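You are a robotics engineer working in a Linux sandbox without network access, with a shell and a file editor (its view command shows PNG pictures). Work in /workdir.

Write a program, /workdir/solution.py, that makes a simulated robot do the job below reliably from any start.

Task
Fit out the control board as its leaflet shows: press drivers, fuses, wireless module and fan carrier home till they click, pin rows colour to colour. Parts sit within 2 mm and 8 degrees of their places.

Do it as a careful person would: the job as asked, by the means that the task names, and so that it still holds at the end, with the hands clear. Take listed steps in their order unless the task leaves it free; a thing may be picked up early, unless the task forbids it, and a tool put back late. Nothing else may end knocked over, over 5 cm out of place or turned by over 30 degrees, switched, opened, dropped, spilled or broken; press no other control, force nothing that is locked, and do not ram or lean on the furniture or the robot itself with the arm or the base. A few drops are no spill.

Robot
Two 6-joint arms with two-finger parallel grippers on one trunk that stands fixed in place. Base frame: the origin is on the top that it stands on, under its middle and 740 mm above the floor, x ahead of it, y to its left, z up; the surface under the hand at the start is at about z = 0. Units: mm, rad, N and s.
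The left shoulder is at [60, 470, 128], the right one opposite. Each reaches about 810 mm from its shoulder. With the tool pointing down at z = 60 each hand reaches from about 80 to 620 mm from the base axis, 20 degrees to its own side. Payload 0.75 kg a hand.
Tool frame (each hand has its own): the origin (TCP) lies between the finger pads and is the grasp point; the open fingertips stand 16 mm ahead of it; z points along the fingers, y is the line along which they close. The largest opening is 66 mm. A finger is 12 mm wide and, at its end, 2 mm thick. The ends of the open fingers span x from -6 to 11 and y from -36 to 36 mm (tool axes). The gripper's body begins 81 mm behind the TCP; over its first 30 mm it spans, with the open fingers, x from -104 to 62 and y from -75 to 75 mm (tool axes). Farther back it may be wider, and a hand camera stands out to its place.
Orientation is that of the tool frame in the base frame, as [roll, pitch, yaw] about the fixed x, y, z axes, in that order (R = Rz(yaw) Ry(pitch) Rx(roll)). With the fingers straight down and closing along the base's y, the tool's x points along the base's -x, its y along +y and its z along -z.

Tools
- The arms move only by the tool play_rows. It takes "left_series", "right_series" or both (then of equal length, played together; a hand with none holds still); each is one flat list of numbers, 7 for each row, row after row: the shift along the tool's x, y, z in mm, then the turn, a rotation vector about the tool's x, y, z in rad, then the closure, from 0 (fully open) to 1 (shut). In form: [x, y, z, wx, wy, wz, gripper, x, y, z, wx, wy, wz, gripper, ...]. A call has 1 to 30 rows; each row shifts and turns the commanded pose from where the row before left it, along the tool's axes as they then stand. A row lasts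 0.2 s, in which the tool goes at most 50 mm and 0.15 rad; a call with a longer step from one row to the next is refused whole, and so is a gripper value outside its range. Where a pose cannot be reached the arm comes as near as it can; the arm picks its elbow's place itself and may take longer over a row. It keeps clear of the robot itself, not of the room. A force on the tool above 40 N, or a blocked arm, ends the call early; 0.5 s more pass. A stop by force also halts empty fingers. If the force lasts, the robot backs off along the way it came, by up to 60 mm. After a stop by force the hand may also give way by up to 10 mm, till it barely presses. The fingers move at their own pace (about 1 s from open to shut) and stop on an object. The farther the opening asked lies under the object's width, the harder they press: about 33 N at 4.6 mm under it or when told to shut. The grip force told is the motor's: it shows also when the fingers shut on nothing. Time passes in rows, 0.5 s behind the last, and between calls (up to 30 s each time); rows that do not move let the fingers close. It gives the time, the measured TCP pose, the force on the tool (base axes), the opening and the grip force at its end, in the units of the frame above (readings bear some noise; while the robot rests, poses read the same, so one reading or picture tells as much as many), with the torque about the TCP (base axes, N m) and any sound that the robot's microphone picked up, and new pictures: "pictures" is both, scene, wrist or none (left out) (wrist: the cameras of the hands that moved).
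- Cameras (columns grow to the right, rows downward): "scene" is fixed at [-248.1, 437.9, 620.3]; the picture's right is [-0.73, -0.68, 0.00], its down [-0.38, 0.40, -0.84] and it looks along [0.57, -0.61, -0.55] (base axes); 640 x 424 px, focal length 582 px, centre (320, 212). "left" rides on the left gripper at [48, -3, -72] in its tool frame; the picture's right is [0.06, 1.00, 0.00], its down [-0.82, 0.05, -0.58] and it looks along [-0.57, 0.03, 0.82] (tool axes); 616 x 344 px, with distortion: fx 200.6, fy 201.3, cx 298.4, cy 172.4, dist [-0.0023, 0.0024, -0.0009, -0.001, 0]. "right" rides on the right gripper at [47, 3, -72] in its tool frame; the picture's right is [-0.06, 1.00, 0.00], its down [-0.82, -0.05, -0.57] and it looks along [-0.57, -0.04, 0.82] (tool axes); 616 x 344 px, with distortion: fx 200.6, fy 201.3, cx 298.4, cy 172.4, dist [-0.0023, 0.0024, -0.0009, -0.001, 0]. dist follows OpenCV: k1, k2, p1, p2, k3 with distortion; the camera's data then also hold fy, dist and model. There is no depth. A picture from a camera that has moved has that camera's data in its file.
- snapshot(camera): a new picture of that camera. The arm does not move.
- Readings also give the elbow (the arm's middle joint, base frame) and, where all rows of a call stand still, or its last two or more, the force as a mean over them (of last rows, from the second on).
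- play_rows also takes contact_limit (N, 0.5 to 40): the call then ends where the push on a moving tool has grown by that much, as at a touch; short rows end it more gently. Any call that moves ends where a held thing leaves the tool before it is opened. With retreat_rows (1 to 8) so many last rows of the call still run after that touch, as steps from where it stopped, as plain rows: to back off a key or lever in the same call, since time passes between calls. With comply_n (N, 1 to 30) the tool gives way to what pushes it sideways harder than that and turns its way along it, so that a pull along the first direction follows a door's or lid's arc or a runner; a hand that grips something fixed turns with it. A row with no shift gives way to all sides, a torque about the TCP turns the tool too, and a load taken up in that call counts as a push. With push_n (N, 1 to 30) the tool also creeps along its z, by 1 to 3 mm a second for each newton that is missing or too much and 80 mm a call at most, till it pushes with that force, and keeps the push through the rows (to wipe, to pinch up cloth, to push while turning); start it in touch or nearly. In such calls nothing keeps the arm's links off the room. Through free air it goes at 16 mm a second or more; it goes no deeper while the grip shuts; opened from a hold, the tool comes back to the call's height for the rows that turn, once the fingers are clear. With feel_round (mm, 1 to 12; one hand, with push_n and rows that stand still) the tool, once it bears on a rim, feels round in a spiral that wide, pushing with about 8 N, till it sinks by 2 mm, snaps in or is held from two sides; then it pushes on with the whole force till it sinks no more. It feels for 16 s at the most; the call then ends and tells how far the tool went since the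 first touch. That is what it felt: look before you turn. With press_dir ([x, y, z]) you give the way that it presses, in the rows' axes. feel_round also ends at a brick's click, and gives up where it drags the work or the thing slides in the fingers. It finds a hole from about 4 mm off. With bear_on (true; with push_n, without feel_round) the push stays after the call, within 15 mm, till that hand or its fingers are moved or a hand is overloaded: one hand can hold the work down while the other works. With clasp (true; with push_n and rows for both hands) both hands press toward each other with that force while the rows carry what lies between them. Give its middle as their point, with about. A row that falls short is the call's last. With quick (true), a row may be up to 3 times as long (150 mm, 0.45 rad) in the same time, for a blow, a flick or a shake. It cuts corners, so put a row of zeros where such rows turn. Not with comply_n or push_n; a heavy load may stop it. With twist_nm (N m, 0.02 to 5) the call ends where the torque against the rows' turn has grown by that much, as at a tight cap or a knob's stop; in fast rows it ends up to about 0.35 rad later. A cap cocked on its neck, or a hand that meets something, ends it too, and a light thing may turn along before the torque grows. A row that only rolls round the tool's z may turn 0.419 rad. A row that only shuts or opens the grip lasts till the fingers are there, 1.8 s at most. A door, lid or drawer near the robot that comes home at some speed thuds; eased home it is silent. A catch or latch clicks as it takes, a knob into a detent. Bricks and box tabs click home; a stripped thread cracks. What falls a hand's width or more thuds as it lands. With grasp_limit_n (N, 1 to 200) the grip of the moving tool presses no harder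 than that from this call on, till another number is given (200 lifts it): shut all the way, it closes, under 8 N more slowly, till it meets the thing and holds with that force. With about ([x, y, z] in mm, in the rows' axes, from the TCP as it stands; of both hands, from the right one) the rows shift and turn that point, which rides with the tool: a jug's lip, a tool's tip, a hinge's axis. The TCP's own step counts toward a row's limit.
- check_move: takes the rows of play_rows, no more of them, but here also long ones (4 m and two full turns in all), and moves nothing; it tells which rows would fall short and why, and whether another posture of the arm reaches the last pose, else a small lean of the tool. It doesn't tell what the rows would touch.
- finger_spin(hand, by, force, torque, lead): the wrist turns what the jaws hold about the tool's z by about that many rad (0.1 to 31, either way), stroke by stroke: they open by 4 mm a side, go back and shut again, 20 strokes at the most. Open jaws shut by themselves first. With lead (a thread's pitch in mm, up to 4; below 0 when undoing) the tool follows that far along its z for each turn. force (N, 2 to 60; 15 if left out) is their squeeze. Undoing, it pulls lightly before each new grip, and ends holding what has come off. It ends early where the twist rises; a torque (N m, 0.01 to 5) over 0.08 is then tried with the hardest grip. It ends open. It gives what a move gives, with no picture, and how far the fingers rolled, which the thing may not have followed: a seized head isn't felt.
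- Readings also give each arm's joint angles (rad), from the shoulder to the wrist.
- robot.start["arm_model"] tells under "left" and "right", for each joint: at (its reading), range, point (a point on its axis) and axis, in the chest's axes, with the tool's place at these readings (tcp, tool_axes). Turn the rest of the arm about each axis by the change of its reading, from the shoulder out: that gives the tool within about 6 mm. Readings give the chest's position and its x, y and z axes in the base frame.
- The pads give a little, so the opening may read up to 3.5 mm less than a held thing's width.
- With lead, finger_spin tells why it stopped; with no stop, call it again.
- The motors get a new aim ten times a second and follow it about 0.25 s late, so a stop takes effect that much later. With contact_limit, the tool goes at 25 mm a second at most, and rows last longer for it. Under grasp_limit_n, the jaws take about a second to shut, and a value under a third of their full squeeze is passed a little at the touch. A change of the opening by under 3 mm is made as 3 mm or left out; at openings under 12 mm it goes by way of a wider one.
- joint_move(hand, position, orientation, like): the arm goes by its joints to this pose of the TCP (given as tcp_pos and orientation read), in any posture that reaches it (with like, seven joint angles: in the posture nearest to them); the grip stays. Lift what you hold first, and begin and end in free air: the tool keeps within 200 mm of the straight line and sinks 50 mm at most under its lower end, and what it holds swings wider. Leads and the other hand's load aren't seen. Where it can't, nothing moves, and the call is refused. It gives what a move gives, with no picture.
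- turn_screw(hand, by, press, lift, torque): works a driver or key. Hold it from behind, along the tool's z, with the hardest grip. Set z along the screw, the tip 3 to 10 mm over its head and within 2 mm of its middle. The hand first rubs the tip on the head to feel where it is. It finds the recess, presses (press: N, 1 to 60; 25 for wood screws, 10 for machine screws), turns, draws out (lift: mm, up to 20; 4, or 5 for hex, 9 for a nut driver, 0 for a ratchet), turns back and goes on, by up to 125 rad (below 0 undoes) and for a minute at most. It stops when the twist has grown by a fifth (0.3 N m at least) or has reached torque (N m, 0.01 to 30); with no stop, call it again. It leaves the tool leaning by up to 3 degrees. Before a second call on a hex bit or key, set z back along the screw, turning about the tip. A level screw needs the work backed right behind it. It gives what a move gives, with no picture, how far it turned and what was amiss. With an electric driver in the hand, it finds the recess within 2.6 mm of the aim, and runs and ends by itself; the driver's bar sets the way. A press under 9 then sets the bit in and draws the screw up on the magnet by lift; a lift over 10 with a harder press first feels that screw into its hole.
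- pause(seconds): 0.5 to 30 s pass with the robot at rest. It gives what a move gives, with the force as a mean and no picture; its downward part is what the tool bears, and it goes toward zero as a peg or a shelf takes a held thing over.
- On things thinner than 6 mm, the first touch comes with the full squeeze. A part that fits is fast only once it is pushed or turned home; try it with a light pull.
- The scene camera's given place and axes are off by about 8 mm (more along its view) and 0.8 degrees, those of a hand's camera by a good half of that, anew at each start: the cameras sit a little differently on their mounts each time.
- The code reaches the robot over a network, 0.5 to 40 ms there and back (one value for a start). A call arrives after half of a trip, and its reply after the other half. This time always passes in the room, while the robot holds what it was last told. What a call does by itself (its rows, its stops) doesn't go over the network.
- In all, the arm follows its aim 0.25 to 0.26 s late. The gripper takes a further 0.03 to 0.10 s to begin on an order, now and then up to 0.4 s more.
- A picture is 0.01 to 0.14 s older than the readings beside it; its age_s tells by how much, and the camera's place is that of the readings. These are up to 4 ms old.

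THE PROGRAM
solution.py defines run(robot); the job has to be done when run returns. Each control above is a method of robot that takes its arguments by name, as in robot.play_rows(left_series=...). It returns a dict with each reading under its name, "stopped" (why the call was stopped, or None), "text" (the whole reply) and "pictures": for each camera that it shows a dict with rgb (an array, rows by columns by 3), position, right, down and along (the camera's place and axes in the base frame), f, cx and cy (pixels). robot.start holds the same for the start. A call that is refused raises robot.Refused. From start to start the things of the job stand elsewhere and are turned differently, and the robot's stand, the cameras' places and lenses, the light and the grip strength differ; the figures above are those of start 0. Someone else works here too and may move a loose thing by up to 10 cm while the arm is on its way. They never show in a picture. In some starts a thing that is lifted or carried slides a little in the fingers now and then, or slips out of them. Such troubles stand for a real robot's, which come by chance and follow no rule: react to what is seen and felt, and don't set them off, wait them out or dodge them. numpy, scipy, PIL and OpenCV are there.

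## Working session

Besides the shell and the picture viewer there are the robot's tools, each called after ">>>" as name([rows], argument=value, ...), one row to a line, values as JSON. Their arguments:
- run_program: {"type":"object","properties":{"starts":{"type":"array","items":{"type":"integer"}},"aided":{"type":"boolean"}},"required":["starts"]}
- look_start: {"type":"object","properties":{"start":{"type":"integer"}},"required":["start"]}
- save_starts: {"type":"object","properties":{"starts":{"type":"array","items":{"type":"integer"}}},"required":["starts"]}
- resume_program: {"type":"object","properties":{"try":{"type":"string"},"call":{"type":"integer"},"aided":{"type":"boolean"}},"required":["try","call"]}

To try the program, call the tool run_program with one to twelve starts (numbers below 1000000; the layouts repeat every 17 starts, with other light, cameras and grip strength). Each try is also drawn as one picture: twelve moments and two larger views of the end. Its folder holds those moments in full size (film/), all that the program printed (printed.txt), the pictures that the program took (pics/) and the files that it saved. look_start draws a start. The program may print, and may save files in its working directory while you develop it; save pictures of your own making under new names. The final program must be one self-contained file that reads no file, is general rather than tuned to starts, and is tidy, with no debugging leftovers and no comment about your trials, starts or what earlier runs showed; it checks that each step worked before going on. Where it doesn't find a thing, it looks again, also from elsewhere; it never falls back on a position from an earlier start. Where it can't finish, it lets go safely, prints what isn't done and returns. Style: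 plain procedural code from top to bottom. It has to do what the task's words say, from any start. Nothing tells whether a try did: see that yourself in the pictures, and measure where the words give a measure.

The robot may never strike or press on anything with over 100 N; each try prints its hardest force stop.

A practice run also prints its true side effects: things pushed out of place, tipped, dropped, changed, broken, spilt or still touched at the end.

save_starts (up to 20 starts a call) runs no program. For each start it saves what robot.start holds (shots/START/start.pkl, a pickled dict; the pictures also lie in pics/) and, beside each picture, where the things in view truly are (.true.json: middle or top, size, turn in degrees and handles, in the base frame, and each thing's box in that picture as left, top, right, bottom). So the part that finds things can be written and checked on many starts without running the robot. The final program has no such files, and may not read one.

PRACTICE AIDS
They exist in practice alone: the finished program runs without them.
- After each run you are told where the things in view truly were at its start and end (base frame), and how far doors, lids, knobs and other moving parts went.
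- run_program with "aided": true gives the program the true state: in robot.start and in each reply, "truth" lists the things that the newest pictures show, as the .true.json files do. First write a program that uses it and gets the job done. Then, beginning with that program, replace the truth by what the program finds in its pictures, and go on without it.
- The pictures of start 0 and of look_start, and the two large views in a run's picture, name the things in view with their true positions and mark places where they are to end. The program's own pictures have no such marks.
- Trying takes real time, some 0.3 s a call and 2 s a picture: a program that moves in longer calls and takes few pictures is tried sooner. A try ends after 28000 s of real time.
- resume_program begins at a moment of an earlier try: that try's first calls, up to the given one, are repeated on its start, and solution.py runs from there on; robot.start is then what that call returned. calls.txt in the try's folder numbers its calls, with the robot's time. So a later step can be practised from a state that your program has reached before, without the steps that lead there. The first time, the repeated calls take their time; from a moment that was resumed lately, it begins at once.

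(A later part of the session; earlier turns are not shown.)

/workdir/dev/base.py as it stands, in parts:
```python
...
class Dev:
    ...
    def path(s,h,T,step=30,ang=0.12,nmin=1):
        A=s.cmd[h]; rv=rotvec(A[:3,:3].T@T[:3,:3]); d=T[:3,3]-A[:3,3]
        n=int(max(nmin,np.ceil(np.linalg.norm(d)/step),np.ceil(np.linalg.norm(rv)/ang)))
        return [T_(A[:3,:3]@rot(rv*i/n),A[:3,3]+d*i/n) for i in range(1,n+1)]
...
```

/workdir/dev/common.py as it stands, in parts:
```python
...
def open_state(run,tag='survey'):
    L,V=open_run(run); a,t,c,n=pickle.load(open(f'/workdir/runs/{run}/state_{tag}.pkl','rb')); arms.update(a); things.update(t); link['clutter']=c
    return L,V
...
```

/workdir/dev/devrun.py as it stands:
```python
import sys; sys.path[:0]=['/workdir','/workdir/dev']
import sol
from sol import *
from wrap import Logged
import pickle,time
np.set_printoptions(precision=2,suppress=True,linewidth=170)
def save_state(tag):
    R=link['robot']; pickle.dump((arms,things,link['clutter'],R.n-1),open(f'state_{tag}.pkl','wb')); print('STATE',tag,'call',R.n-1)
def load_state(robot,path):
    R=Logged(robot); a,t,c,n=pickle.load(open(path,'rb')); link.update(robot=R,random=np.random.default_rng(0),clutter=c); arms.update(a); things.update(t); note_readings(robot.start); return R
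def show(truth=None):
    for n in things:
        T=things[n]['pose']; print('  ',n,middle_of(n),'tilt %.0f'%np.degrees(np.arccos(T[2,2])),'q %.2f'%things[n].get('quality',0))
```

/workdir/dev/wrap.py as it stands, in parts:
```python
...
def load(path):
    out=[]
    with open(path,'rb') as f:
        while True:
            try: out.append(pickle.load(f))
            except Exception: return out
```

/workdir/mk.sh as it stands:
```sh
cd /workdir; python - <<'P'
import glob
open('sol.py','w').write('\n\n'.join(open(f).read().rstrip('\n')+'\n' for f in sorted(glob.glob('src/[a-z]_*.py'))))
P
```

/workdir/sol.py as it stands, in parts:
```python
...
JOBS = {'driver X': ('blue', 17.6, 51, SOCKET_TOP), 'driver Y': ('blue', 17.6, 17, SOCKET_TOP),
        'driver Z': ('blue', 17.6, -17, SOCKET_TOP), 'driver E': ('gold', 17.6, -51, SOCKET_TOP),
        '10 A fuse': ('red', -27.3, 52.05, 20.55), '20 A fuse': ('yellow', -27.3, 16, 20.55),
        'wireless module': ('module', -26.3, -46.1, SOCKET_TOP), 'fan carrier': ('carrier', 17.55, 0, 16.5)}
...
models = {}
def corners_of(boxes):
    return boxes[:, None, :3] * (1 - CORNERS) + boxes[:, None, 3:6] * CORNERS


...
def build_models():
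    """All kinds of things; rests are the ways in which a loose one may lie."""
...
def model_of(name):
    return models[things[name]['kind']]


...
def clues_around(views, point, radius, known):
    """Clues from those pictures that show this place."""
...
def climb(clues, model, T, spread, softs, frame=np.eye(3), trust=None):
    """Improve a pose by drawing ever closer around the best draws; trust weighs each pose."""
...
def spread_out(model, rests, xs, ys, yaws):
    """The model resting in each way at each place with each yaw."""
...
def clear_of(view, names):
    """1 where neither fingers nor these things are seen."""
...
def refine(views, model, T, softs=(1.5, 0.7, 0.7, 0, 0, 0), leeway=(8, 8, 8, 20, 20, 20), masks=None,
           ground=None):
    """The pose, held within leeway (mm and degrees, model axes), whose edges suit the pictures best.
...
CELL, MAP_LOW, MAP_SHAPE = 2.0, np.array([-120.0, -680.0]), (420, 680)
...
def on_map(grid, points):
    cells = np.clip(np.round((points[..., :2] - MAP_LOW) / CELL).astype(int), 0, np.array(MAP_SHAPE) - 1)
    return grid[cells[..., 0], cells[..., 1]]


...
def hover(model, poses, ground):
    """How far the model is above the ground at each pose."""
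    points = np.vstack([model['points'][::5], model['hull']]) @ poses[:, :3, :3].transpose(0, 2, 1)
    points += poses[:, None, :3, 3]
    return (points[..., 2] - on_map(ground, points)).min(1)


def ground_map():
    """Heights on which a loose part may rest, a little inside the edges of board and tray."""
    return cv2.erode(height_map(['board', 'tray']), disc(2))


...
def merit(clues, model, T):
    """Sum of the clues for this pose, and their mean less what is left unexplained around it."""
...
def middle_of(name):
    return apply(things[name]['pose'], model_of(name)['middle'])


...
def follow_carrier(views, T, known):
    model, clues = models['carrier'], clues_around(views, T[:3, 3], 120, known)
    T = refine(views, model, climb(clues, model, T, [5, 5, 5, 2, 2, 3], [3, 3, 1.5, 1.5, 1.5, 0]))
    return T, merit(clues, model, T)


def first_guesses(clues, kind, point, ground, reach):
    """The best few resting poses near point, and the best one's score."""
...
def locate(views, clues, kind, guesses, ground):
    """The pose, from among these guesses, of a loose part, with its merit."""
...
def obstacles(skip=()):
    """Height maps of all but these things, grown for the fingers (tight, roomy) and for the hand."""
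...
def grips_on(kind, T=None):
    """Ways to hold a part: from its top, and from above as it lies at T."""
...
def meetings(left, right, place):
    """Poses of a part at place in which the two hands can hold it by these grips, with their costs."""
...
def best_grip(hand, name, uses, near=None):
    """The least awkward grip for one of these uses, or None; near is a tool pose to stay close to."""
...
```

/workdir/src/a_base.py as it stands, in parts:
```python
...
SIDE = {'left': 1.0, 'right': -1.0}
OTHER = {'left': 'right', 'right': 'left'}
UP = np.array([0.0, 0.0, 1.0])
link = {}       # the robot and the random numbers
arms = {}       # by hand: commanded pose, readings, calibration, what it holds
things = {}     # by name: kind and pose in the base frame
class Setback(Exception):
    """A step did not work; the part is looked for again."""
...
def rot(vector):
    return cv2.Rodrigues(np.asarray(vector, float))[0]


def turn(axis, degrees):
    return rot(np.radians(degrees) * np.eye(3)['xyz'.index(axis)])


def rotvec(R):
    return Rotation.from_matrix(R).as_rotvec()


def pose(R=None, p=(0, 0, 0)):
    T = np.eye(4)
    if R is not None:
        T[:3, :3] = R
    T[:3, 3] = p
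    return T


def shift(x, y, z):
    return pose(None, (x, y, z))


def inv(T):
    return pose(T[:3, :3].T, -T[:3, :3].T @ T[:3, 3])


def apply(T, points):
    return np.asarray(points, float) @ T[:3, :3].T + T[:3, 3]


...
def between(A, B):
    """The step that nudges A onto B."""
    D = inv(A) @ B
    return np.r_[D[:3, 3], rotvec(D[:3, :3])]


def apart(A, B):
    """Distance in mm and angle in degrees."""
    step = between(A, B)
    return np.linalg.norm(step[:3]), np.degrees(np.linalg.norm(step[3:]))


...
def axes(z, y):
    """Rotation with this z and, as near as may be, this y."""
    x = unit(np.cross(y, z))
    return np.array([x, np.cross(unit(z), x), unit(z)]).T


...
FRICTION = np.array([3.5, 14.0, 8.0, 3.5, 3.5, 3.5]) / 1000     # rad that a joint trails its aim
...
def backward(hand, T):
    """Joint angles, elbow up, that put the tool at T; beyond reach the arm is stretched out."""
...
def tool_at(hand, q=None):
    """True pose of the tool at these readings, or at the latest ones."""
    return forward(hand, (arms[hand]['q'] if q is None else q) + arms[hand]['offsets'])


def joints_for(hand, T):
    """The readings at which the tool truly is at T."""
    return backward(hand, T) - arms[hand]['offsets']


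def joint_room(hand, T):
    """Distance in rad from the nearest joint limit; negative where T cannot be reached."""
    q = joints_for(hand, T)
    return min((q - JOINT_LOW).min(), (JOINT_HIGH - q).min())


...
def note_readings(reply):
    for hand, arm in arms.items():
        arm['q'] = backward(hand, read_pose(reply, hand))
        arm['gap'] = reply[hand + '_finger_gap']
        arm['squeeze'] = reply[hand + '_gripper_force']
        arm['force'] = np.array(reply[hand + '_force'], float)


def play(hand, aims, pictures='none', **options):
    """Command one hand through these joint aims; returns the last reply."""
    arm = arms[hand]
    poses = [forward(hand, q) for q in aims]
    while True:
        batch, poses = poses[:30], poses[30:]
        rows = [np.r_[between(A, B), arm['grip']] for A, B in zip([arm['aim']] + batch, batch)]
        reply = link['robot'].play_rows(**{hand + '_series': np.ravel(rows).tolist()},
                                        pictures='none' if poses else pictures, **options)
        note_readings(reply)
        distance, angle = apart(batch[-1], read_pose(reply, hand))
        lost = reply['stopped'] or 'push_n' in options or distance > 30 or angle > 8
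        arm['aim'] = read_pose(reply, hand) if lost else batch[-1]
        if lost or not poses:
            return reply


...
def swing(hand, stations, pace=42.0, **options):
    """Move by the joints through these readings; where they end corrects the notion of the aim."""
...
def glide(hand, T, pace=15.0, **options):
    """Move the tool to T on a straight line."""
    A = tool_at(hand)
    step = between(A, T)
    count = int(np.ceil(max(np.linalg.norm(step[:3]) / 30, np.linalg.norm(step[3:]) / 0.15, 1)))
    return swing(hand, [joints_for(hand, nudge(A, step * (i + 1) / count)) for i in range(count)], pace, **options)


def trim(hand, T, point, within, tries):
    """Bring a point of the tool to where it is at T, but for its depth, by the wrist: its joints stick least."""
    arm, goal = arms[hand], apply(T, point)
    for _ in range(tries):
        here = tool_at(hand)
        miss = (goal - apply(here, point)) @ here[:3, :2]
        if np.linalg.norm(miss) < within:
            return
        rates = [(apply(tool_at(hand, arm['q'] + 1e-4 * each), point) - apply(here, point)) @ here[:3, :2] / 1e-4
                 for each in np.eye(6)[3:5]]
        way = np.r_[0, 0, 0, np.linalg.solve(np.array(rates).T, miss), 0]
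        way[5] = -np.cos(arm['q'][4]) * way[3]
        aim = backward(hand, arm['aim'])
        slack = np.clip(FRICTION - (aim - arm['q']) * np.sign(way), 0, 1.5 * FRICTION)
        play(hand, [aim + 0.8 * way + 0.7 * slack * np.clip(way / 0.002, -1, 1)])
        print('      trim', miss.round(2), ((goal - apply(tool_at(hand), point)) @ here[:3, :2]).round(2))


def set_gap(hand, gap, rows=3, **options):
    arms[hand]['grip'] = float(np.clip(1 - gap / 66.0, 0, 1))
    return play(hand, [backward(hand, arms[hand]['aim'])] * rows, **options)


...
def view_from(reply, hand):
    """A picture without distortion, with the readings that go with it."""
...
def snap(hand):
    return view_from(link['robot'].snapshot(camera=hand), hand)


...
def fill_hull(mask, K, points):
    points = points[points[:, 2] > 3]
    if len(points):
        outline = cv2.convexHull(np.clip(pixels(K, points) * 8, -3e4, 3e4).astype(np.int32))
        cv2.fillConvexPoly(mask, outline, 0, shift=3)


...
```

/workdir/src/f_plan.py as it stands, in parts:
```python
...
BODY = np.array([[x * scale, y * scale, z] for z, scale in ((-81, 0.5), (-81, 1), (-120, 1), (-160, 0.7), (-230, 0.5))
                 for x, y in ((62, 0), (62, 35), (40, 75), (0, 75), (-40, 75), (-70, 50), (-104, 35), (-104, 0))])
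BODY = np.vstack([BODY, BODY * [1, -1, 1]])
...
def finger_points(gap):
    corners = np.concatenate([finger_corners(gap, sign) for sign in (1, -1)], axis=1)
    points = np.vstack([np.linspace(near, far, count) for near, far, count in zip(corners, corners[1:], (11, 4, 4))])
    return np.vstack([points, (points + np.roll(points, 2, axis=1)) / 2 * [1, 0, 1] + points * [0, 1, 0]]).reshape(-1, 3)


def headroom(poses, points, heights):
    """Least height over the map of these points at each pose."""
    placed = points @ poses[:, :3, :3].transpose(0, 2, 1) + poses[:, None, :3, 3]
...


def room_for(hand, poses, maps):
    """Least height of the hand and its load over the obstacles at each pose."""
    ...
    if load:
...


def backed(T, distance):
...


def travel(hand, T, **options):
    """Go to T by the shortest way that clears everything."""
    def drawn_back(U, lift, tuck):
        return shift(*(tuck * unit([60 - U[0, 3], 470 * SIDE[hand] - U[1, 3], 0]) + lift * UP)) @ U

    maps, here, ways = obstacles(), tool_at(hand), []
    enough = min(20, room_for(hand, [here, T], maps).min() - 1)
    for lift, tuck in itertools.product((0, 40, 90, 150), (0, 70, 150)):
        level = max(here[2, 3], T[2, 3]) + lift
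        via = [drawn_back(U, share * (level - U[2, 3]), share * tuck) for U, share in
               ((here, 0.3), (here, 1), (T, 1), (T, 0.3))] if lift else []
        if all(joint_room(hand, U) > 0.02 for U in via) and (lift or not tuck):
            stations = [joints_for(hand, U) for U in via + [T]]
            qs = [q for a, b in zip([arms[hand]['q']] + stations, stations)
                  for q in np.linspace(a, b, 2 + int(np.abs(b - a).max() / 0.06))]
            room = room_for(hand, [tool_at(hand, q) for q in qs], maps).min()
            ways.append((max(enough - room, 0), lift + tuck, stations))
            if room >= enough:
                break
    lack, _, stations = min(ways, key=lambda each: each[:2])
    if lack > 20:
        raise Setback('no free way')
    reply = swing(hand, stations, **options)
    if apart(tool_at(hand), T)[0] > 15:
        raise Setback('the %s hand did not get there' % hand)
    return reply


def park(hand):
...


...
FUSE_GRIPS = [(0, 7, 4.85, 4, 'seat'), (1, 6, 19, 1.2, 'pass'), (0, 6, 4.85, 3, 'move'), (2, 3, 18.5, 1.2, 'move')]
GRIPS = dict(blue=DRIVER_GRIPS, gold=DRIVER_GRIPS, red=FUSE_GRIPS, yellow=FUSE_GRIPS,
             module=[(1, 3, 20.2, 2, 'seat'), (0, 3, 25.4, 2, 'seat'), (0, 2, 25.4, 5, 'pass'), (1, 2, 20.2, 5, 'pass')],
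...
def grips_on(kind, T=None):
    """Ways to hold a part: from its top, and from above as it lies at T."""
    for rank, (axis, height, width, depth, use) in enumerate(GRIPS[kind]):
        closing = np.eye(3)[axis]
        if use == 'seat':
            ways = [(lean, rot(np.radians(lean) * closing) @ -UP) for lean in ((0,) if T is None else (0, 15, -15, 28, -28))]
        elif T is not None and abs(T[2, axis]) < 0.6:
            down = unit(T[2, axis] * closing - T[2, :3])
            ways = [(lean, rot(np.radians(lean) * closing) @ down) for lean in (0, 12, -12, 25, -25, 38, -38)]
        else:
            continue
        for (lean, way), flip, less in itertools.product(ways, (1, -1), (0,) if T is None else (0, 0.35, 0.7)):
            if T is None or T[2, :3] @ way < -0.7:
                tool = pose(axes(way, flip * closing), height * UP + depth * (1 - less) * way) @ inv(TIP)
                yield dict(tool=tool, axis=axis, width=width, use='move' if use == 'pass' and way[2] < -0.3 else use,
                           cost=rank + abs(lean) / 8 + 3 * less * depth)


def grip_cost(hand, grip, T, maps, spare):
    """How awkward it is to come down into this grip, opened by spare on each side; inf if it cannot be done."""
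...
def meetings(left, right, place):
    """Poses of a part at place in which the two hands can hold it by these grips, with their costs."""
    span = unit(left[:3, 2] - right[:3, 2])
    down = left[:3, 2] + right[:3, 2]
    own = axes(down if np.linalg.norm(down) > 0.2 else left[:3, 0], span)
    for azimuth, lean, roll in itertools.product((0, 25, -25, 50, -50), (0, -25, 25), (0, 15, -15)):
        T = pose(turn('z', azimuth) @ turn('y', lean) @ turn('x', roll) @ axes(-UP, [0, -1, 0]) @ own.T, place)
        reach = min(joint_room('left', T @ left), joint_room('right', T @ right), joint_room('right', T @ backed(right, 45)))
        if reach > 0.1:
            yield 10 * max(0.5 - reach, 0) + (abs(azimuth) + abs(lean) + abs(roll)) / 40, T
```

View /workdir/start0/pics/000_scene.png

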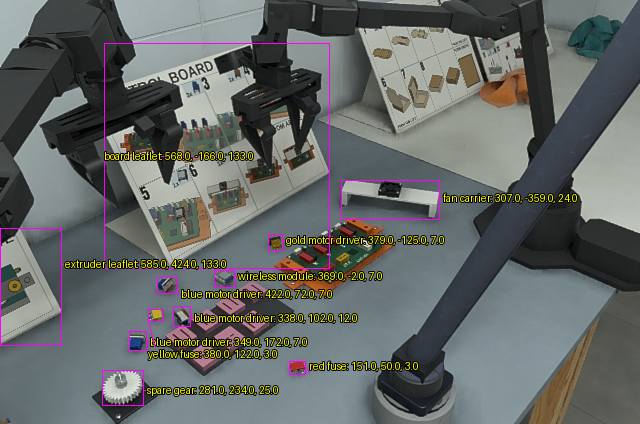

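```bash
cd /workdir; cat dev/wrap.py; ls shots; python - <<'P'
import json,glob
for s in range(17):
    f=glob.glob(f'shots/{s}/pics/*scene.true.json')
    if not f: print(s,'none'); continue
    d=json.load(open(f[0]))
    items=d if isinstance(d,list) else d.get('things',d)
    if s==0: print(json.dumps(items)[:2500])
    print(s,' | '.join('%s %d,%d,%d y%d t%d'%(x['name'].split()[0][:4],*x['centre'],x['yaw'],x.get('tilt',0)) for x in items if 'centre' in x))
P
```

```text
import pickle,time,zlib
class Logged:
    """robot wrapper that keeps every call and reply"""
    def __init__(s,robot):
        s._r=robot; s.start=robot.start; s.Refused=robot.Refused; s.tag=''; s.n=0
        s.f=open('log.pkl','wb'); s._put('start',{},robot.start)
    def _put(s,name,kw,r):
        pickle.dump(dict(n=s.n,name=name,kw=kw,r=dict(r),tag=s.tag),s.f); s.f.flush(); s.n+=1
    def __getattr__(s,name):
        f=getattr(s._r,name)
        def g(**kw):
            r=f(**kw); s._put(name,kw,r); return r
        return g
def load(path):
    out=[]
    with open(path,'rb') as f:
        while True:
            try: out.append(pickle.load(f))
            except Exception: return out
0
1
10
11
12
13
14
15
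16
2
3
4
5
6
7
8
9
[{"name": "blue motor driver", "centre": [349.0, 172.0, 7.0], "size": [15.0, 20.0, 23.0], "yaw": 131.0, "tilt": 101, "foot_top_z": [-2.0, 17.0], "box": [129, 331, 146, 350]}, {"name": "blue motor driver", "centre": [338.0, 102.0, 12.0], "size": [15.0, 20.0, 23.0], "yaw": 83.0, "tilt": 180, "foot_top_z": [0.0, 23.0], "box": [173, 306, 190, 326]}, {"name": "blue motor driver", "centre": [422.0, 72.0, 7.0], "size": [15.0, 20.0, 23.0], "yaw": 20.0, "tilt": 101, "foot_top_z": [-2.0, 17.0], "box": [157, 277, 177, 293]}, {"name": "gold motor driver", "centre": [379.0, -125.0, 7.0], "size": [15.0, 20.0, 23.0], "yaw": 155.0, "tilt": 101, "foot_top_z": [-2.0, 17.0], "box": [268, 234, 282, 250]}, {"name": "red fuse", "centre": [151.0, 50.0, 3.0], "size": [19.0, 5.0, 19.0], "yaw": 58.0, "tilt": 90, "foot_top_z": [0.0, 5.0], "box": [289, 361, 305, 374]}, {"name": "yellow fuse", "centre": [380.0, 122.0, 3.0], "size": [19.0, 5.0, 19.0], "yaw": -27.0, "tilt": 90, "foot_top_z": [0.0, 5.0], "box": [148, 309, 162, 321]}, {"name": "wireless module", "centre": [369.0, -2.0, 7.0], "size": [20.0, 25.0, 14.0], "yaw": -88.0, "tilt": 0, "foot_top_z": [0.0, 15.0], "box": [214, 270, 234, 287]}, {"name": "fan carrier", "centre": [307.0, -359.0, 24.0], "size": [180.0, 44.0, 48.0], "yaw": 28.0, "tilt": 0, "foot_top_z": [0.0, 48.0], "box": [341, 180, 439, 219]}, {"name": "spare gear", "centre": [281.0, 234.0, 25.0], "size": [48.0, 47.0, 38.0], "yaw": -90.0, "tilt": 0, "foot_top_z": [6.0, 44.0], "box": [102, 370, 143, 405]}, {"name": "board leaflet", "centre": [568.0, -166.0, 133.0], "size": [420.0, 193.0, 265.0], "yaw": -87.0, "tilt": 0, "foot_top_z": [0.0, 265.0], "box": [104, 43, 329, 268]}, {"name": "cover nut", "centre": [281.0, 379.0, 97.0], "size": [22.0, 22.0, 14.0], "yaw": -90.0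, "tilt": 0, "foot_top_z": [90.0, 104.0]}, {"name": "extruder cover", "centre": [281.0, 424.0, 85.0], "size": [112.0, 32.0, 10.0], "yaw": -90.0, "tilt": 0, "foot_top_z": [80.0, 90.0]}, {"name": "stripped gear", "centre": [281.0, 413.0, 68.0], "size": [48.0, 47.0, 38.0], "yaw": -84.0, "tilt": 0, "foot_top_z": [49.0, 87.0]}, {"name": "extruder leaflet", "centre": [585.0, 424.0, 133.0], "size": [420.0, 193.0, 265.0], "yaw": -90.0, "tilt": 0, "foot_top_z": [0.0, 265.0], "box": [0, 228, 61, 345]}]
0 blue 349,172,7 y131 t101 | blue 338,102,12 y83 t180 | blue 422,72,7 y20 t101 | gold 379,-125,7 y155 t101 | red 151,50,3 y58 t90 | yell 380,122,3 y-27 t90 | wire 369,-2,7 y-88 t0 | fan 307,-359,24 y28 t0 | spar 281,234,25 y-90 t0 | boar 568,-166,133 y-87 t0 | cove 281,379,97 y-90 t0 | extr 281,424,85 y-90 t0 | stri 281,413,68 y-84 t0 | extr 585,424,133 y-90 t0
1 blue 153,74,7 y-175 t101 | blue 376,-240,7 y-145 t101 | blue 175,-58,7 y-100 t101 | gold 369,-97,7 y141 t101 | red 388,113,3 y90 t90 | yell 431,187,3 y172 t90 | wire 201,28,7 y84 t0 | fan 143,-232,24 y-48 t0 | spar 281,234,25 y-90 t0 | boar 547,-138,133 y-99 t0 | cove 281,379,97 y-90 t0 | stri 281,413,68 y-84 t0 | extr 281,424,85 y-90 t0 | cove 281,469,97 y-90 t0 | extr 585,424,133 y-90 t0
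2 blue 190,152,7 y27 t101 | blue 252,-21,7 y129 t101 | blue 438,159,7 y-90 t101 | gold 438,-160,7 y92 t101 | red 465,-89,3 y-102 t90 | yell 200,-75,3 y-41 t90 | wire 430,102,7 y124 t0 | fan 386,-299,24 y-124 t0 | spar 331,284,25 y-90 t0 | boar 615,-104,133 y-94 t0 | cove 331,429,97 y-90 t0 | extr 331,474,85 y-90 t0 | stri 331,463,68 y-84 t0 | cove 331,519,97 y-90 t0
3 blue 413,16,7 y66 t101 | blue 152,54,7 y-49 t101 | blue 411,101,7 y135 t101 | gold 137,-88,7 y76 t101 | red 206,170,3 y74 t90 | yell 311,-69,9 y42 t180 | wire 336,10,11 y126 t18 | fan 387,-164,24 y-73 t0 | spar 281,234,25 y-90 t0 | boar 570,-143,133 y-88 t0 | stri 281,413,68 y-84 t0 | extr 585,424,133 y-90 t0
4 blue 224,124,7 y-169 t101 | blue 211,-82,7 y-87 t101 | blue 301,-241,10 y-63 t102 | gold 420,-204,7 y97 t101 | red 391,-65,4 y91 t98 | yell 383,-8,3 y-173 t90 | wire 431,216,7 y-149 t0 | fan 158,-245,24 y113 t0 | spar 331,284,25 y-90 t0 | boar 601,-43,133 y-93 t0 | cove 331,428,97 y-90 t0 | stri 331,463,68 y-84 t0 | extr 331,474,85 y-90 t0 | cove 331,518,97 y-90 t0
5 blue 350,-179,7 y-157 t101 | blue 173,37,7 y-46 t101 | blue 234,-213,11 y134 t101 | gold 350,-24,7 y121 t101 | red 397,-123,3 y-89 t90 | yell 154,-166,3 y91 t90 | wire 392,210,7 y-77 t0 | fan 290,-353,24 y30 t0 | boar 546,-166,133 y-84 t0 | spar 281,284,25 y-90 t0
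6 blue 251,3,7 y-107 t101 | blue 195,-98,7 y139 t101 | blue 449,103,7 y-29 t101 | gold 425,-14,7 y-63 t101 | red 277,92,4 y-104 t97 | yell 471,56,3 y70 t90 | wire 432,-144,7 y-171 t0 | fan 270,-272,24 y-27 t0 | spar 331,284,25 y-90 t0 | boar 620,-166,133 y-92 t0 | stri 331,463,68 y-84 t0 | extr 331,474,85 y-90 t0 | cove 331,518,97 y-90 t0
7 blue 556,102,7 y-119 t101 | blue 338,7,7 y152 t101 | blue 242,-64,7 y18 t101 | gold 456,108,7 y-19 t101 | red 226,-15,3 y170 t90 | yell 209,185,3 y-82 t90 | wire 461,-135,7 y-12 t0 | fan 171,-46,24 y86 t0 | spar 331,284,25 y-90 t0 | boar 614,-158,133 y-87 t0 | cove 331,429,97 y-90 t0 | stri 331,463,68 y-84 t0 | extr 331,474,85 y-90 t0
8 blue 312,40,11 y-56 t101 | blue 175,244,7 y86 t101 | blue 310,-17,8 y-179 t107 | gold 425,66,7 y-135 t101 | red 164,-58,3 y-139 t90 | yell 396,-92,5 y2 t90 | wire 202,-102,7 y-11 t0 | fan 388,-323,24 y-167 t0 | spar 331,284,25 y-90 t0 | boar 635,-106,133 y-90 t0 | cove 331,429,97 y-90 t0 | stri 331,463,68 y-84 t0 | extr 331,474,85 y-90 t0
9 blue 421,214,7 y64 t101 | blue 191,-95,7 y8 t101 | blue 162,20,7 y158 t101 | gold 293,17,10 y-127 t118 | red 116,74,3 y73 t90 | yell 217,25,3 y-131 t90 | wire 474,88,7 y94 t0 | fan 221,-325,24 y-36 t0 | boar 544,-203,133 y-97 t0 | spar 331,284,25 y-90 t0 | cove 331,428,97 y-90 t0 | extr 331,474,85 y-90 t0 | stri 331,463,68 y-84 t0 | cove 331,518,97 y-90 t0
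10 blue 175,-140,7 y-111 t101 | blue 442,-158,7 y15 t101 | blue 459,51,7 y95 t101 | gold 151,-20,7 y-89 t101 | red 242,-54,3 y-49 t90 | yell 236,6,3 y95 t90 | wire 424,-41,7 y65 t0 | fan 322,-360,24 y-167 t0 | boar 594,-47,133 y-88 t0 | spar 331,284,25 y-90 t0
11 blue 179,-75,7 y-132 t101 | blue 241,4,7 y14 t101 | blue 219,91,7 y28 t101 | gold 431,132,7 y-57 t101 | red 399,9,3 y-154 t90 | yell 506,82,3 y108 t90 | wire 238,-42,7 y130 t0 | fan 431,-228,24 y-113 t0 | spar 331,284,25 y-90 t0 | boar 608,-204,133 y-89 t0
12 blue 471,-138,7 y65 t101 | blue 451,173,7 y-91 t101 | blue 378,-46,7 y168 t101 | gold 264,34,7 y134 t101 | red 224,93,3 y-46 t90 | yell 499,107,3 y-137 t90 | wire 435,-226,7 y77 t0 | fan 202,-187,24 y-60 t0 | spar 331,234,25 y-90 t0 | cove 331,379,97 y-90 t0 | stri 331,413,68 y-84 t0 | extr 331,424,85 y-90 t0 | boar 615,-245,133 y-87 t0
13 blue 99,72,7 y105 t101 | blue 260,31,7 y168 t101 | blue 435,-229,7 y-29 t101 | gold 259,251,7 y-169 t101 | red 438,8,3 y-72 t90 | yell 219,-123,3 y118 t90 | wire 390,186,9 y-108 t13 | fan 285,-318,24 y17 t0 | spar 331,284,25 y-90 t0 | boar 593,-142,133 y-92 t0 | cove 331,428,97 y-90 t0 | extr 331,474,85 y-90 t0 | stri 331,463,68 y-84 t0
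14 blue 266,-71,11 y80 t101 | blue 404,-138,7 y44 t101 | blue 372,-233,7 y102 t101 | gold 286,-35,17 y-39 t13 | red 149,-277,3 y-147 t90 | yell 379,21,3 y-108 t90 | wire 117,-219,7 y51 t0 | fan 333,-482,24 y-91 t0 | extr 585,374,133 y-90 t0 | boar 557,-237,133 y-84 t0 | spar 281,184,25 y-90 t0
15 blue 325,212,7 y-155 t101 | blue 155,74,7 y-69 t101 | blue 241,-211,7 y-163 t101 | gold 425,5,7 y-113 t101 | red 426,139,3 y119 t90 | yell 243,151,3 y-150 t90 | wire 418,-170,7 y-43 t0 | fan 296,-374,24 y-99 t0 | spar 331,284,25 y-90 t0 | boar 598,-66,133 y-89 t0 | cove 331,429,97 y-90 t0 | stri 331,463,68 y-84 t0 | extr 331,474,85 y-90 t0 | cove 331,519,97 y-90 t0
16 blue 38,129,7 y55 t101 | blue 395,241,7 y172 t101 | blue 197,53,7 y-159 t101 | gold 449,182,7 y177 t101 | red 359,-32,3 y31 t90 | yell 368,74,3 y-116 t90 | wire 379,-116,7 y-30 t0 | fan 292,-217,24 y-19 t0 | boar 534,-212,133 y-90 t0 | spar 281,234,25 y-90 t0 | stri 281,413,68 y-84 t0 | extr 281,424,85 y-90 t0 | cove 281,468,97 y-90 t0 | extr 585,424,133 y-90 t0
```

```bash
cd /workdir; python - <<'P'
import re
s=open('src/a_base.py').read()
a=s.index('def trim('); b=s.index('def set_gap(')
s=s[:a]+'''def settle(hand, T, within=0.8):
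    """Glide to T, and help along those joints that stick short of it."""
    arm, goal = arms[hand], joints_for(hand, T)
    glide(hand, T, 8)
    for _ in range(3):
        if np.linalg.norm(between(T, tool_at(hand)) * [1, 1, 1, 40, 40, 40]) > within:
            way, aim = goal - arm['q'], backward(hand, arm['aim'])
            slack = np.clip(FRICTION - (aim - arm['q']) * np.sign(way), 0, 2 * FRICTION)
            play(hand, [aim + 0.8 * way + 0.7 * slack * np.clip(way / 0.002, -1, 1)])


'''+s[b:]
open('src/a_base.py','w').write(s)
P
sh mk.sh; cat > dev/t14.py <<'P'
from common import *
build_models()
L,V=open_state('009_start0')
for n in things: print(n,middle_of(n),np.degrees(np.arccos(things[n]['pose'][2,2])).round())
for kind in ('blue','yellow','module'):
  T=pose(turn('x',180))
  gs=[g for g in grips_on(kind,T) if g['use']=='pass' and g['cost']<4]
  for g in gs[:4]:
    for place in ([200,0,130],[300,0,130],[200,0,200],[300,0,200],[400,0,160]):
        o=[]
        for r in grips_on(kind):
            if r['axis']!=g['axis']:
                m=list(meetings(g['tool'],r['tool'],place)); o.append(round(min(c for c,_ in m),1) if m else None)
        print(kind,g['axis'],g['tool'][:3,2].round(1),place,o)
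  break
t=time.time(); m=obstacles(); print(time.time()-t)
for n in things:
    if n in JOBS:
        t=time.time(); print(n,[(h,u,(lambda g:g and (g['axis'],round(g['total'],1)))(best_grip(h,n,[u]))) for h in SIDE for u in('seat','pass','move')],round(time.time()-t,1))
P
python dev/t14.py
```

```text
board [ 280.56 -178.01   10.36] 0.0
tray [281.35  56.51   7.01] 0.0
leaflet [ 572.94 -168.98  132.01] 0.0
second leaflet [591.37 420.25 132.03] 0.0
fan carrier [ 306.64 -360.78   23.12] 1.0
driver X [349.17 170.45   6.59] 101.0
20 A fuse [379.16 119.92   3.68] 87.0
driver E [ 378.8  -126.77    6.6 ] 98.0
10 A fuse [151.53  47.97   2.88] 89.0
driver Y [422.13  69.62   6.63] 101.0
wireless module [369.73  -4.23   9.41] 2.0
blue 0 [ 0. -0.  1.] [200, 0, 130] [np.float64(1.6), np.float64(1.4)]
blue 0 [ 0. -0.  1.] [300, 0, 130] [np.float64(2.3), np.float64(2.4)]
blue 0 [ 0. -0.  1.] [200, 0, 200] [np.float64(1.4), np.float64(1.4)]
blue 0 [ 0. -0.  1.] [300, 0, 200] [np.float64(0.8), np.float64(1.0)]
blue 0 [ 0. -0.  1.] [400, 0, 160] [0.0, 0.0]
blue 0 [ 0. -0.  1.] [200, 0, 130] [np.float64(1.4), np.float64(1.6)]
blue 0 [ 0. -0.  1.] [300, 0, 130] [np.float64(2.4), np.float64(2.3)]
blue 0 [ 0. -0.  1.] [200, 0, 200] [np.float64(1.4), np.float64(1.4)]
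blue 0 [ 0. -0.  1.] [300, 0, 200] [np.float64(1.0), np.float64(0.8)]
blue 0 [ 0. -0.  1.] [400, 0, 160] [0.0, 0.0]
blue 0 [ 0.  -0.2  1. ] [200, 0, 130] [np.float64(1.5), np.float64(1.3)]
blue 0 [ 0.  -0.2  1. ] [300, 0, 130] [np.float64(0.9), np.float64(1.6)]
blue 0 [ 0.  -0.2  1. ] [200, 0, 200] [1.2, 1.2]
blue 0 [ 0.  -0.2  1. ] [300, 0, 200] [0.0, np.float64(0.1)]
blue 0 [ 0.  -0.2  1. ] [400, 0, 160] [0.0, np.float64(0.6)]
blue 0 [ 0.  -0.2  1. ] [200, 0, 130] [np.float64(1.5), np.float64(1.3)]
blue 0 [ 0.  -0.2  1. ] [300, 0, 130] [np.float64(0.8), np.float64(1.0)]
blue 0 [ 0.  -0.2  1. ] [200, 0, 200] [1.2, 1.2]
blue 0 [ 0.  -0.2  1. ] [300, 0, 200] [0.0, np.float64(0.1)]
blue 0 [ 0.  -0.2  1. ] [400, 0, 160] [0.0, np.float64(0.6)]
0.006059885025024414
fan carrier [('left', 'seat', None), ('left', 'pass', None), ('left', 'move', None), ('right', 'seat', (1, np.float64(0.0))), ('right', 'pass', None), ('right', 'move', None)] 0.1
driver X [('left', 'seat', None), ('left', 'pass', (0, np.float64(2.0))), ('left', 'move', (0, np.float64(4.0))), ('right', 'seat', None), ('right', 'pass', None), ('right', 'move', None)] 0.1
20 A fuse [('left', 'seat', None), ('left', 'pass', (1, np.float64(1.0))), ('left', 'move', (2, np.float64(3.0))), ('right', 'seat', None), ('right', 'pass', None), ('right', 'move', (1, np.float64(7.4)))] 0.1
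driver E [('left', 'seat', None), ('left', 'pass', None), ('left', 'move', (0, np.float64(14.2))), ('right', 'seat', None), ('right', 'pass', (0, np.float64(2.0))), ('right', 'move', (0, np.float64(4.0)))] 0.1
10 A fuse [('left', 'seat', None), ('left', 'pass', (1, np.float64(1.0))), ('left', 'move', (2, np.float64(3.0))), ('right', 'seat', None), ('right', 'pass', (1, np.float64(1.0))), ('right', 'move', (2, np.float64(3.0)))] 0.1
driver Y [('left', 'seat', None), ('left', 'pass', (0, np.float64(2.0))), ('left', 'move', (0, np.float64(4.0))), ('right', 'seat', None), ('right', 'pass', (0, np.float64(5.4))), ('right', 'move', (0, np.float64(11.3)))] 0.1
wireless module [('left', 'seat', (1, np.float64(0.0))), ('left', 'pass', None), ('left', 'move', (0, np.float64(2.0))), ('right', 'seat', (1, np.float64(0.0))), ('right', 'pass', None), ('right', 'move', (0, np.float64(2.0)))] 0.1
```

```bash
cd /workdir; python - <<'P'
s=open('src/f_plan.py').read()
s=s.replace("own = axes(down if np.linalg.norm(down) > 0.2 else left[:3, 0], span)","own = axes(down if np.linalg.norm(down) > 0.5 else -left[:3, 0] - right[:3, 0], span)")
s=s.replace("""    reply = swing(hand, stations, **options)
    if apart(tool_at(hand), T)[0] > 15:
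        raise Setback('the %s hand did not get there' % hand)
    return reply
""","""    reply = swing(hand, stations, **options)
    if apart(tool_at(hand), T)[0] > 15 or reply['stopped']:
        raise Setback('the %s hand did not get there' % hand)
    return reply
""")
open('src/f_plan.py','w').write(s)
s=open('src/a_base.py').read()
s=s.replace("""        reply = link['robot'].play_rows(**{hand + '_series': np.ravel(rows).tolist()},
                                        pictures='none' if poses else pictures, **options)
        note_readings(reply)
""","""        try:
            reply = link['robot'].play_rows(**{hand + '_series': np.ravel(rows).tolist()},
                                            pictures='none' if poses else pictures, **options)
        except link['robot'].Refused as refusal:
            raise Setback(str(refusal))
        note_readings(reply)
        if reply['stopped']: print('   STOPPED', hand, reply['stopped'], arm['gap'], arm['force'])  # DEBUG
""")
s=s.replace("""        if lost or not poses:
            return reply
""","""        if arm['holds'] and arm['gap'] < 0.5 * arm['holds']['width']:
            arm['holds'] = None
            raise Setback('it slipped from the %s hand' % hand)
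        if lost or not poses:
            return reply
""")
open('src/a_base.py','w').write(s)
P
cat > src/h_work.py <<'P'
# ---------------------------------------------------------------- picking up

HALF_TURN = pose(turn('z', 180))


def others(name):
    return [other for other in things if other != name]


def places_for(name):
    """The poses on the board in which this part is right."""
    place = shift(*JOBS[name][1:])
    return [place, place @ HALF_TURN] if JOBS[name][0] in ('red', 'yellow', 'carrier') else [place]


def seating_cost(name, grip, maps):
    """How awkward it is for the right hand to put the part in its place with this grip."""
    return min(grip_cost('right', dict(grip, cost=0), things['board']['pose'] @ place, maps, 2.5) - 5
               for place in places_for(name))


def relocate(name, views):
    """Find the loose thing again in these close pictures."""
    thing, point = things[name], middle_of(name)
    if thing['kind'] == 'carrier':
        T, (_, quality) = follow_carrier(views, thing['pose'], others(name))
    else:
        clues, ground = clues_around(views, point, 36, others(name)), ground_map()
        guesses = [thing['pose']] + first_guesses(clues, thing['kind'], point, ground, 8)[0]
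        T, (_, quality) = locate(views, clues, thing['kind'], guesses, ground)
    print('   relocate', name, np.round(between(thing['pose'], T) * [1, 1, 1, 57, 57, 57], 1), round(quality, 2))  # DEBUG
    if quality < 0.1:
        raise Setback('it is not where it was')
    thing.update(pose=T, quality=quality)


def best_grip(hand, name, uses, T=None, near=None):
    """The least awkward grip for one of these uses, or None; near is a tool pose to stay close to."""
    T, maps, best = things[name]['pose'] if T is None else T, obstacles([name]), dict(total=np.inf)
    for grip in sorted(grips_on(JOBS[name][0], T), key=lambda each: each['cost']):
        for spare in (5, 2.5):
            if grip['use'] in uses and grip['cost'] < best['total']:
                total = grip_cost(hand, grip, T, maps, spare)
                total += 0 if near is None else apart(near, T @ grip['tool'])[1] / 25
                if uses == ['pass']:
                    total += 1.5 * (grip['tool'][2, 0] < -0.5)
                if uses == ['seat'] and total < best['total']:
                    total += seating_cost(name, grip, maps)
                best = min(best, dict(grip, spare=spare, total=total), key=lambda each: each['total'])
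    return best if best['total'] < np.inf else None


def open_to(hand, gap):
    """The fingers go to this gap during the next move."""
    arms[hand]['grip'] = float(np.clip(1 - gap / 66.0, 0, 1))


def close_on(hand, name, grip, T):
    """Shut the fingers on a thing at T, which squares it up between them."""
    set_gap(hand, 0, 1)
    print('   gap', hand, arms[hand]['gap'], grip['width'], arms[hand]['squeeze'], arms[hand]['force'])  # DEBUG
    held = inv(tool_at(hand)) @ T
    closing, middle = held[:3, grip['axis']], apply(held, grip['middle'])
    square = pose(rot(np.cross(closing * np.sign(closing[1]), [0, 1, 0])))
    arms[hand]['holds'] = dict(grip, name=name, kind=JOBS[name][0],
                               pose=shift(middle[0], 0, middle[2]) @ square @ shift(*-middle) @ held)


def load_pose(hand):
    return tool_at(hand) @ arms[hand]['holds']['pose']


def see_load(hand, views):
    """Measure how the thing sits in the hand."""
    load = arms[hand]['holds']
    model, T = models[load['kind']], load_pose(hand)
    clues = clues_around(views, apply(T, model['middle']), model['radius'] + 12, list(things))
    frame = tool_at(hand)[:3, :3]
    T = climb(clues, model, T, [1.5, 0.5, 1.5, 2, 5, 2], [1.5, 1.5, 0, 0, 0], frame)
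    T = refine(views, model, T, leeway=(1.5, 1.5, 1.5, 4, 4, 4))
    new = inv(tool_at(hand)) @ T
    D = new @ inv(load['pose'])  # DEBUG
    print('   load', hand, np.round(apply(new, model['middle']) - apply(load['pose'], model['middle']), 1), np.round(np.degrees(rotvec(D[:3, :3])), 1), np.round(merit(clues, model, T), 2), 'flipped', np.round(merit(clues, model, T @ HALF_TURN), 2), 'gap', arms[hand]['gap'])  # DEBUG
    load['pose'] = new


def pick(hand, name, uses):
    park(OTHER[hand])
    views, grip = [], None
    for distance in (65, 28, 0):
        grip = best_grip(hand, name, uses, near=tool_at(hand) if grip else None)
        if not grip:
            raise Setback('no way to grip it')
        T = things[name]['pose'] @ grip['tool']
        print('   grip', hand, grip['use'], grip['axis'], round(grip['total'], 1), grip['spare'], T[:3, 2].round(2))  # DEBUG
        open_to(hand, grip['width'] + 2 * grip['spare'])
        if distance:
            views.append(view_from(travel(hand, backed(T, distance), pictures='wrist'), hand))
            relocate(name, views)
    settle(hand, T)
    print('   at', between(T, tool_at(hand)).round(2), arms[hand]['force'])  # DEBUG
    close_on(hand, name, grip, things.pop(name)['pose'])
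    view = view_from(glide(hand, shift(0, 0, 45) @ tool_at(hand), pictures='wrist'), hand)
    keep = arms[hand]['holds']['pose']  # DEBUG
    see_load(hand, [view])
    if hand == 'right': arms[hand]['holds']['pose'] = keep  # DEBUG


def release(hand):
    """Open the fingers and draw them back; returns a picture from there."""
    load, arms[hand]['holds'] = arms[hand]['holds'], None
    set_gap(hand, load['width'] + 8, 1)
    return view_from(glide(hand, backed(tool_at(hand), 35), pictures='wrist'), hand)


# ---------------------------------------------------------------- setting down within reach

def free_spots(radius, hands, near):
    """Places on the bare table that these hands reach, the roomiest and nearest first."""
    room = cv2.distanceTransform((obstacles()[0] < 1).astype(np.uint8), cv2.DIST_L2, 3) * CELL
    spots = np.array(list(itertools.product(np.arange(130, 500, 15), np.arange(-540, 400, 15), [0.0])))
    cost = np.maximum(radius - on_map(room, spots), 0) + np.linalg.norm(spots[:, :2] - near, axis=1) / 15
    for hand in hands:
        cost += np.maximum(np.abs(np.hypot(spots[:, 0] - 60, spots[:, 1] - 470 * SIDE[hand]) - 400) - 150, 0)
    return spots[np.argsort(cost)]


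def plan_setting_down(hand):
    """A resting pose for the load from which it is easily taken further."""
    load, maps, plans = arms[hand]['holds'], obstacles(), []
    model, fingers = models[load['kind']], finger_points(load['width'] + 8)
    rest = min(model['rests'], key=lambda R: (load['pose'][:3, :3] @ R[2])[2])
    large = load['kind'] == 'carrier'
    spots = free_spots(110, {hand, 'right'}, (320, -400)) if large else free_spots(45, SIDE, (230, 0))
    for spot in spots[:60:10]:
        for T in spread_out(model, [rest], spot[:1], spot[1:2], np.arange(0, 360, 30)):
            tool = T @ inv(load['pose'])
            tool[2, 3] += max(0.5 - apply(tool, fingers)[:, 2].min(), 0)
            if (min(joint_room(hand, tool), joint_room(hand, shift(0, 0, 40) @ tool)) > 0.1
                    and room_for(hand, [tool], maps)[0] > -1 and headroom(tool[None], BODY, maps[2])[0] > 5):
                grip = best_grip('right', load['name'], ['seat'], T) or best_grip('left', load['name'], ['pass'], T)
                plans.append(((grip['total'] if grip else 50) + apart(tool, tool_at(hand))[1] / 200, T, tool))
        if plans and min(plan[0] for plan in plans) < 6:
            break
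    if not plans:
        raise Setback('no place to set it down')
    return min(plans, key=lambda each: each[0])[1:]


def set_down(hand):
    load = arms[hand]['holds']
    T, tool = plan_setting_down(hand)
    print('   set down', hand, T[:3, 3].round(), tool[:3, 2].round(2))  # DEBUG
    park(OTHER[hand])
    travel(hand, shift(0, 0, 35) @ tool)
    settle(hand, tool, 1.5)
    things[load['name']] = dict(kind=load['kind'], pose=T)
    relocate(load['name'], [release(hand)])


# ---------------------------------------------------------------- from hand to hand

def plan_meeting(load):
    """The part's pose and the right hand's grip for the hand-over."""
    left, maps, plans = inv(load['pose']), obstacles(), []
    spot = free_spots(40, SIDE, (230, 0))[0]
    for grip in grips_on(load['kind']):
        seating = seating_cost(load['name'], grip, maps)
        if grip['axis'] != load['axis'] and seating < np.inf:
            for height in (60, 130, 200):
                for cost, T in meetings(left, grip['tool'], spot + height * UP):
                    room = headroom(np.array([T @ left, T @ grip['tool']]), BODY, maps[2]).min()
                    if room > 10:
                        plans.append((cost + max(25 - room, 0) / 15 + height / 60 + seating, T, grip))
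    if not plans:
        raise Setback('the hands cannot meet')
    return min(plans, key=lambda each: each[0])[1:]


def hand_over():
    load = arms['left']['holds']
    T, grip = plan_meeting(load)
    views = [view_from(travel('left', T @ inv(load['pose']), pictures='wrist'), 'left')]
    print('   meet', T[:3, 3], tool_at('left')[:3, 2], (T @ grip['tool'])[:3, 2], arms['left']['q'], joints_for('right', T @ grip['tool']))  # DEBUG
    see_load('left', views)
    open_to('right', grip['width'] + 10)
    for move, distance in ((travel, 50), (glide, 18)):
        views.append(view_from(move('right', backed(load_pose('left') @ grip['tool'], distance), pictures='wrist'), 'right'))
        see_load('left', views)
    T = load_pose('left')
    settle('right', T @ grip['tool'])
    print('   at', between(T @ grip['tool'], tool_at('right')).round(2), arms['right']['force'])  # DEBUG
    close_on('right', load['name'], grip, T)
    see_load('right', [release('left'), snap('right')])
    park('left')


def fetch(name):
    """Get the part into the right hand, held from its top."""
    for _ in range(3):
        direct, passed = best_grip('right', name, ['seat']), best_grip('left', name, ['pass'])
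        moves = [(grip['total'], hand) for hand in SIDE for grip in [best_grip(hand, name, ANY_USE)] if grip]
        if not moves:
            raise Setback('no way to grip it')
        if direct and direct['total'] < min(moves)[0] + 8:
            return pick('right', name, ['seat'])
        if passed and passed['total'] < min(moves)[0] + 8:
            pick('left', name, ['pass'])
            return hand_over()
        pick(min(moves)[1], name, ANY_USE)
        set_down(min(moves)[1])
    raise Setback('it cannot be taken from its top')


# ---------------------------------------------------------------- pressing home

def see_board(view, hand=None):
    """The board's pose as this picture shows it."""
    mask = clear_of(view, [name for name in things if name in JOBS])
    load = arms[hand]['holds'] if hand else None
    if load:
        for corners in corners_of(models[load['kind']]['boxes'] + np.r_[[-1.5] * 3, [1.5] * 3, 0]):
            fill_hull(mask, view['K'], apply(inv(arms[hand]['mount']) @ load['pose'], corners))
    T = refine([view], models['board'], things['board']['pose'], leeway=(3, 3, 3, 1, 1, 1), masks=[mask])
    print('   board', (between(things['board']['pose'], T) * [1, 1, 1, 57, 57, 57]).round(2))  # DEBUG
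    return T


def line_up(name):
    """Bring the pins over their holes; returns the part's place as the right hand sees it."""
    load, board = arms['right']['holds'], things['board']['pose']
    place = max(places_for(name), key=lambda each: joint_room('right', board @ each @ inv(load['pose'])))
    for move, height in ((travel, 32), (glide, 11)):
        view = view_from(move('right', board @ place @ shift(0, 0, height) @ inv(load['pose']), pictures='wrist'), 'right')
        keep = load['pose']  # DEBUG
        see_load('right', [view])  # DEBUG
        load['pose'] = keep  # DEBUG
        board = see_board(view, 'right')
    settle('right', board @ place @ shift(0, 0, 8) @ inv(load['pose']), 0.6)
    return board @ place


def push(force, reach):
    """Feel round for the holes and push; tells whether a click was heard."""
    down = -tool_at('right')[2, :3]
    reply = play('right', [backward('right', arms['right']['aim'])] * 5, push_n=force, feel_round=reach, press_dir=down.tolist())
    print('   push', force, [l for l in reply['text'].split('\n') if not l.startswith(('left', 'right', 'chest', 'time'))], arms['right']['force'], arms['right']['gap'])  # DEBUG
    return any(line.startswith('heard') and ('snap' in line or 'click' in line) for line in reply['text'].split('\n'))


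def press_home(name):
    for _ in range(3):
        goal = line_up(name)
        print('   over', (between(goal, load_pose('right')) * [1, 1, 1, 57, 57, 57]).round(2))  # DEBUG
        for force, reach in ((10, 3), (18, 1), (27, 1)):
            clicked = push(force, reach)
            print('   now', (between(goal, load_pose('right')) * [1, 1, 1, 57, 57, 57]).round(2))  # DEBUG
            if clicked or between(goal, load_pose('right'))[2] > 5:
                break
        if clicked:
            break
        glide('right', shift(0, 0, 30) @ tool_at('right'))
    else:
        raise Setback('it does not go in')
    view = release('right')
    things[name] = dict(kind=JOBS[name][0], pose=things['board']['pose'] @ shift(*JOBS[name][1:]), seated=True)
    T = refine([view], model_of(name), goal)
    print('   seated', (between(goal, T) * [1, 1, 1, 57, 57, 57]).round(2))  # DEBUG
P
python - <<'P'
s=open('/workdir/src/f_plan.py').read()
s=s.replace("yield dict(tool=tool, axis=axis, width=width, use=","yield dict(tool=tool, axis=axis, width=width, middle=height * UP,\n                           use=")
s=s.replace("GRIPS = dict(blue","ANY_USE = ['seat', 'pass', 'move']\nGRIPS = dict(blue")
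open('/workdir/src/f_plan.py','w').write(s)
P
sh mk.sh
cat > solution.py <<'P'
import sys; sys.path[:0]=['/workdir','/workdir/dev']
from devrun import *
def run(robot):
    build_models(); R=load_state(robot,'/workdir/runs/009_start0/state_survey.pkl')
    for name in ('10 A fuse','wireless module','driver E','fan carrier'):
        print(name,'call',R.n,flush=True); R.tag=name
        try: fetch(name); save_state('got_'+name.split()[0]); press_home(name)
        except Setback as e: print('SETBACK',e); break
    park('right')
P
```

```text
(no output)
```

>>> resume_program(try="009_start0", call=23, aided=true)

```text
start 0: the program ran to its end; ended at 108 s after 2 calls; force stops 0; side effects: none; picture: runs/013_start0/film.png
truly, at the start (base frame, mm): blue motor driver middle [349.0, 172.0, 7.0], turned 131.0 degrees; blue motor driver middle [338.0, 102.0, 12.0], turned 83.0 degrees; blue motor driver middle [422.0, 72.0, 7.0], turned 20.0 degrees; gold motor driver middle [379.0, -125.0, 7.0], turned 155.0 degrees; red fuse middle [151.0, 50.0, 3.0], turned 58.0 degrees; yellow fuse middle [380.0, 122.0, 3.0], turned -27.0 degrees; wireless module middle [369.0, -2.0, 7.0], turned -88.0 degrees; fan carrier middle [307.0, -359.0, 24.0], turned 28.0 degrees; spare gear middle [281.0, 234.0, 25.0], turned -90.0 degrees; board leaflet middle [568.0, -166.0, 133.0], turned -87.0 degrees; cover nut middle [281.0, 379.0, 97.0], turned -90.0 degrees; extruder cover middle [281.0, 424.0, 85.0], turned -90.0 degrees; stripped gear middle [281.0, 413.0, 68.0], turned -84.0 degrees; extruder leaflet middle [585.0, 424.0, 133.0], turned -90.0 degrees
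truly, at the end (base frame, mm): blue motor driver middle [349.0, 172.0, 7.0], turned 131.0 degrees; blue motor driver middle [338.0, 102.0, 12.0], turned 83.0 degrees; blue motor driver middle [422.0, 72.0, 7.0], turned 20.0 degrees; red fuse middle [151.0, 50.0, 3.0], turned 58.0 degrees; yellow fuse middle [380.0, 122.0, 3.0], turned -27.0 degrees; wireless module middle [369.0, -2.0, 7.0], turned -88.0 degrees; fan carrier middle [307.0, -359.0, 24.0], turned 28.0 degrees; spare gear middle [281.0, 234.0, 25.0], turned -90.0 degrees; board leaflet middle [568.0, -166.0, 133.0], turned -87.0 degrees
10 A fuse call 1
   grip left pass 1 1.0 5 [ 0.02  0.03 -1.  ]
   relocate 10 A fuse [-0.4  0.   0.3  1.3  0.9 -3.2] 0.76
   grip left pass 1 1.2 5 [-0.01 -0.02 -1.  ]
   relocate 10 A fuse [-1.4  0.1 -1.  -0.6 -1.3  1.9] 0.65
SETBACK no way to grip it
```

```bash
cd /workdir; python - <<'P'
s=open('/workdir/src/h_work.py').read()
s=s.replace("""dict(total=np.inf)
    for grip in sorted""","""dict(total=np.inf)
    T = shift(0, 0, np.clip(-hover(models[JOBS[name][0]], T[None], ground_map())[0], 0, 3)) @ T
    for grip in sorted""")
open('/workdir/src/h_work.py','w').write(s)
P
sh mk.sh
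```

```text
(no output)
```

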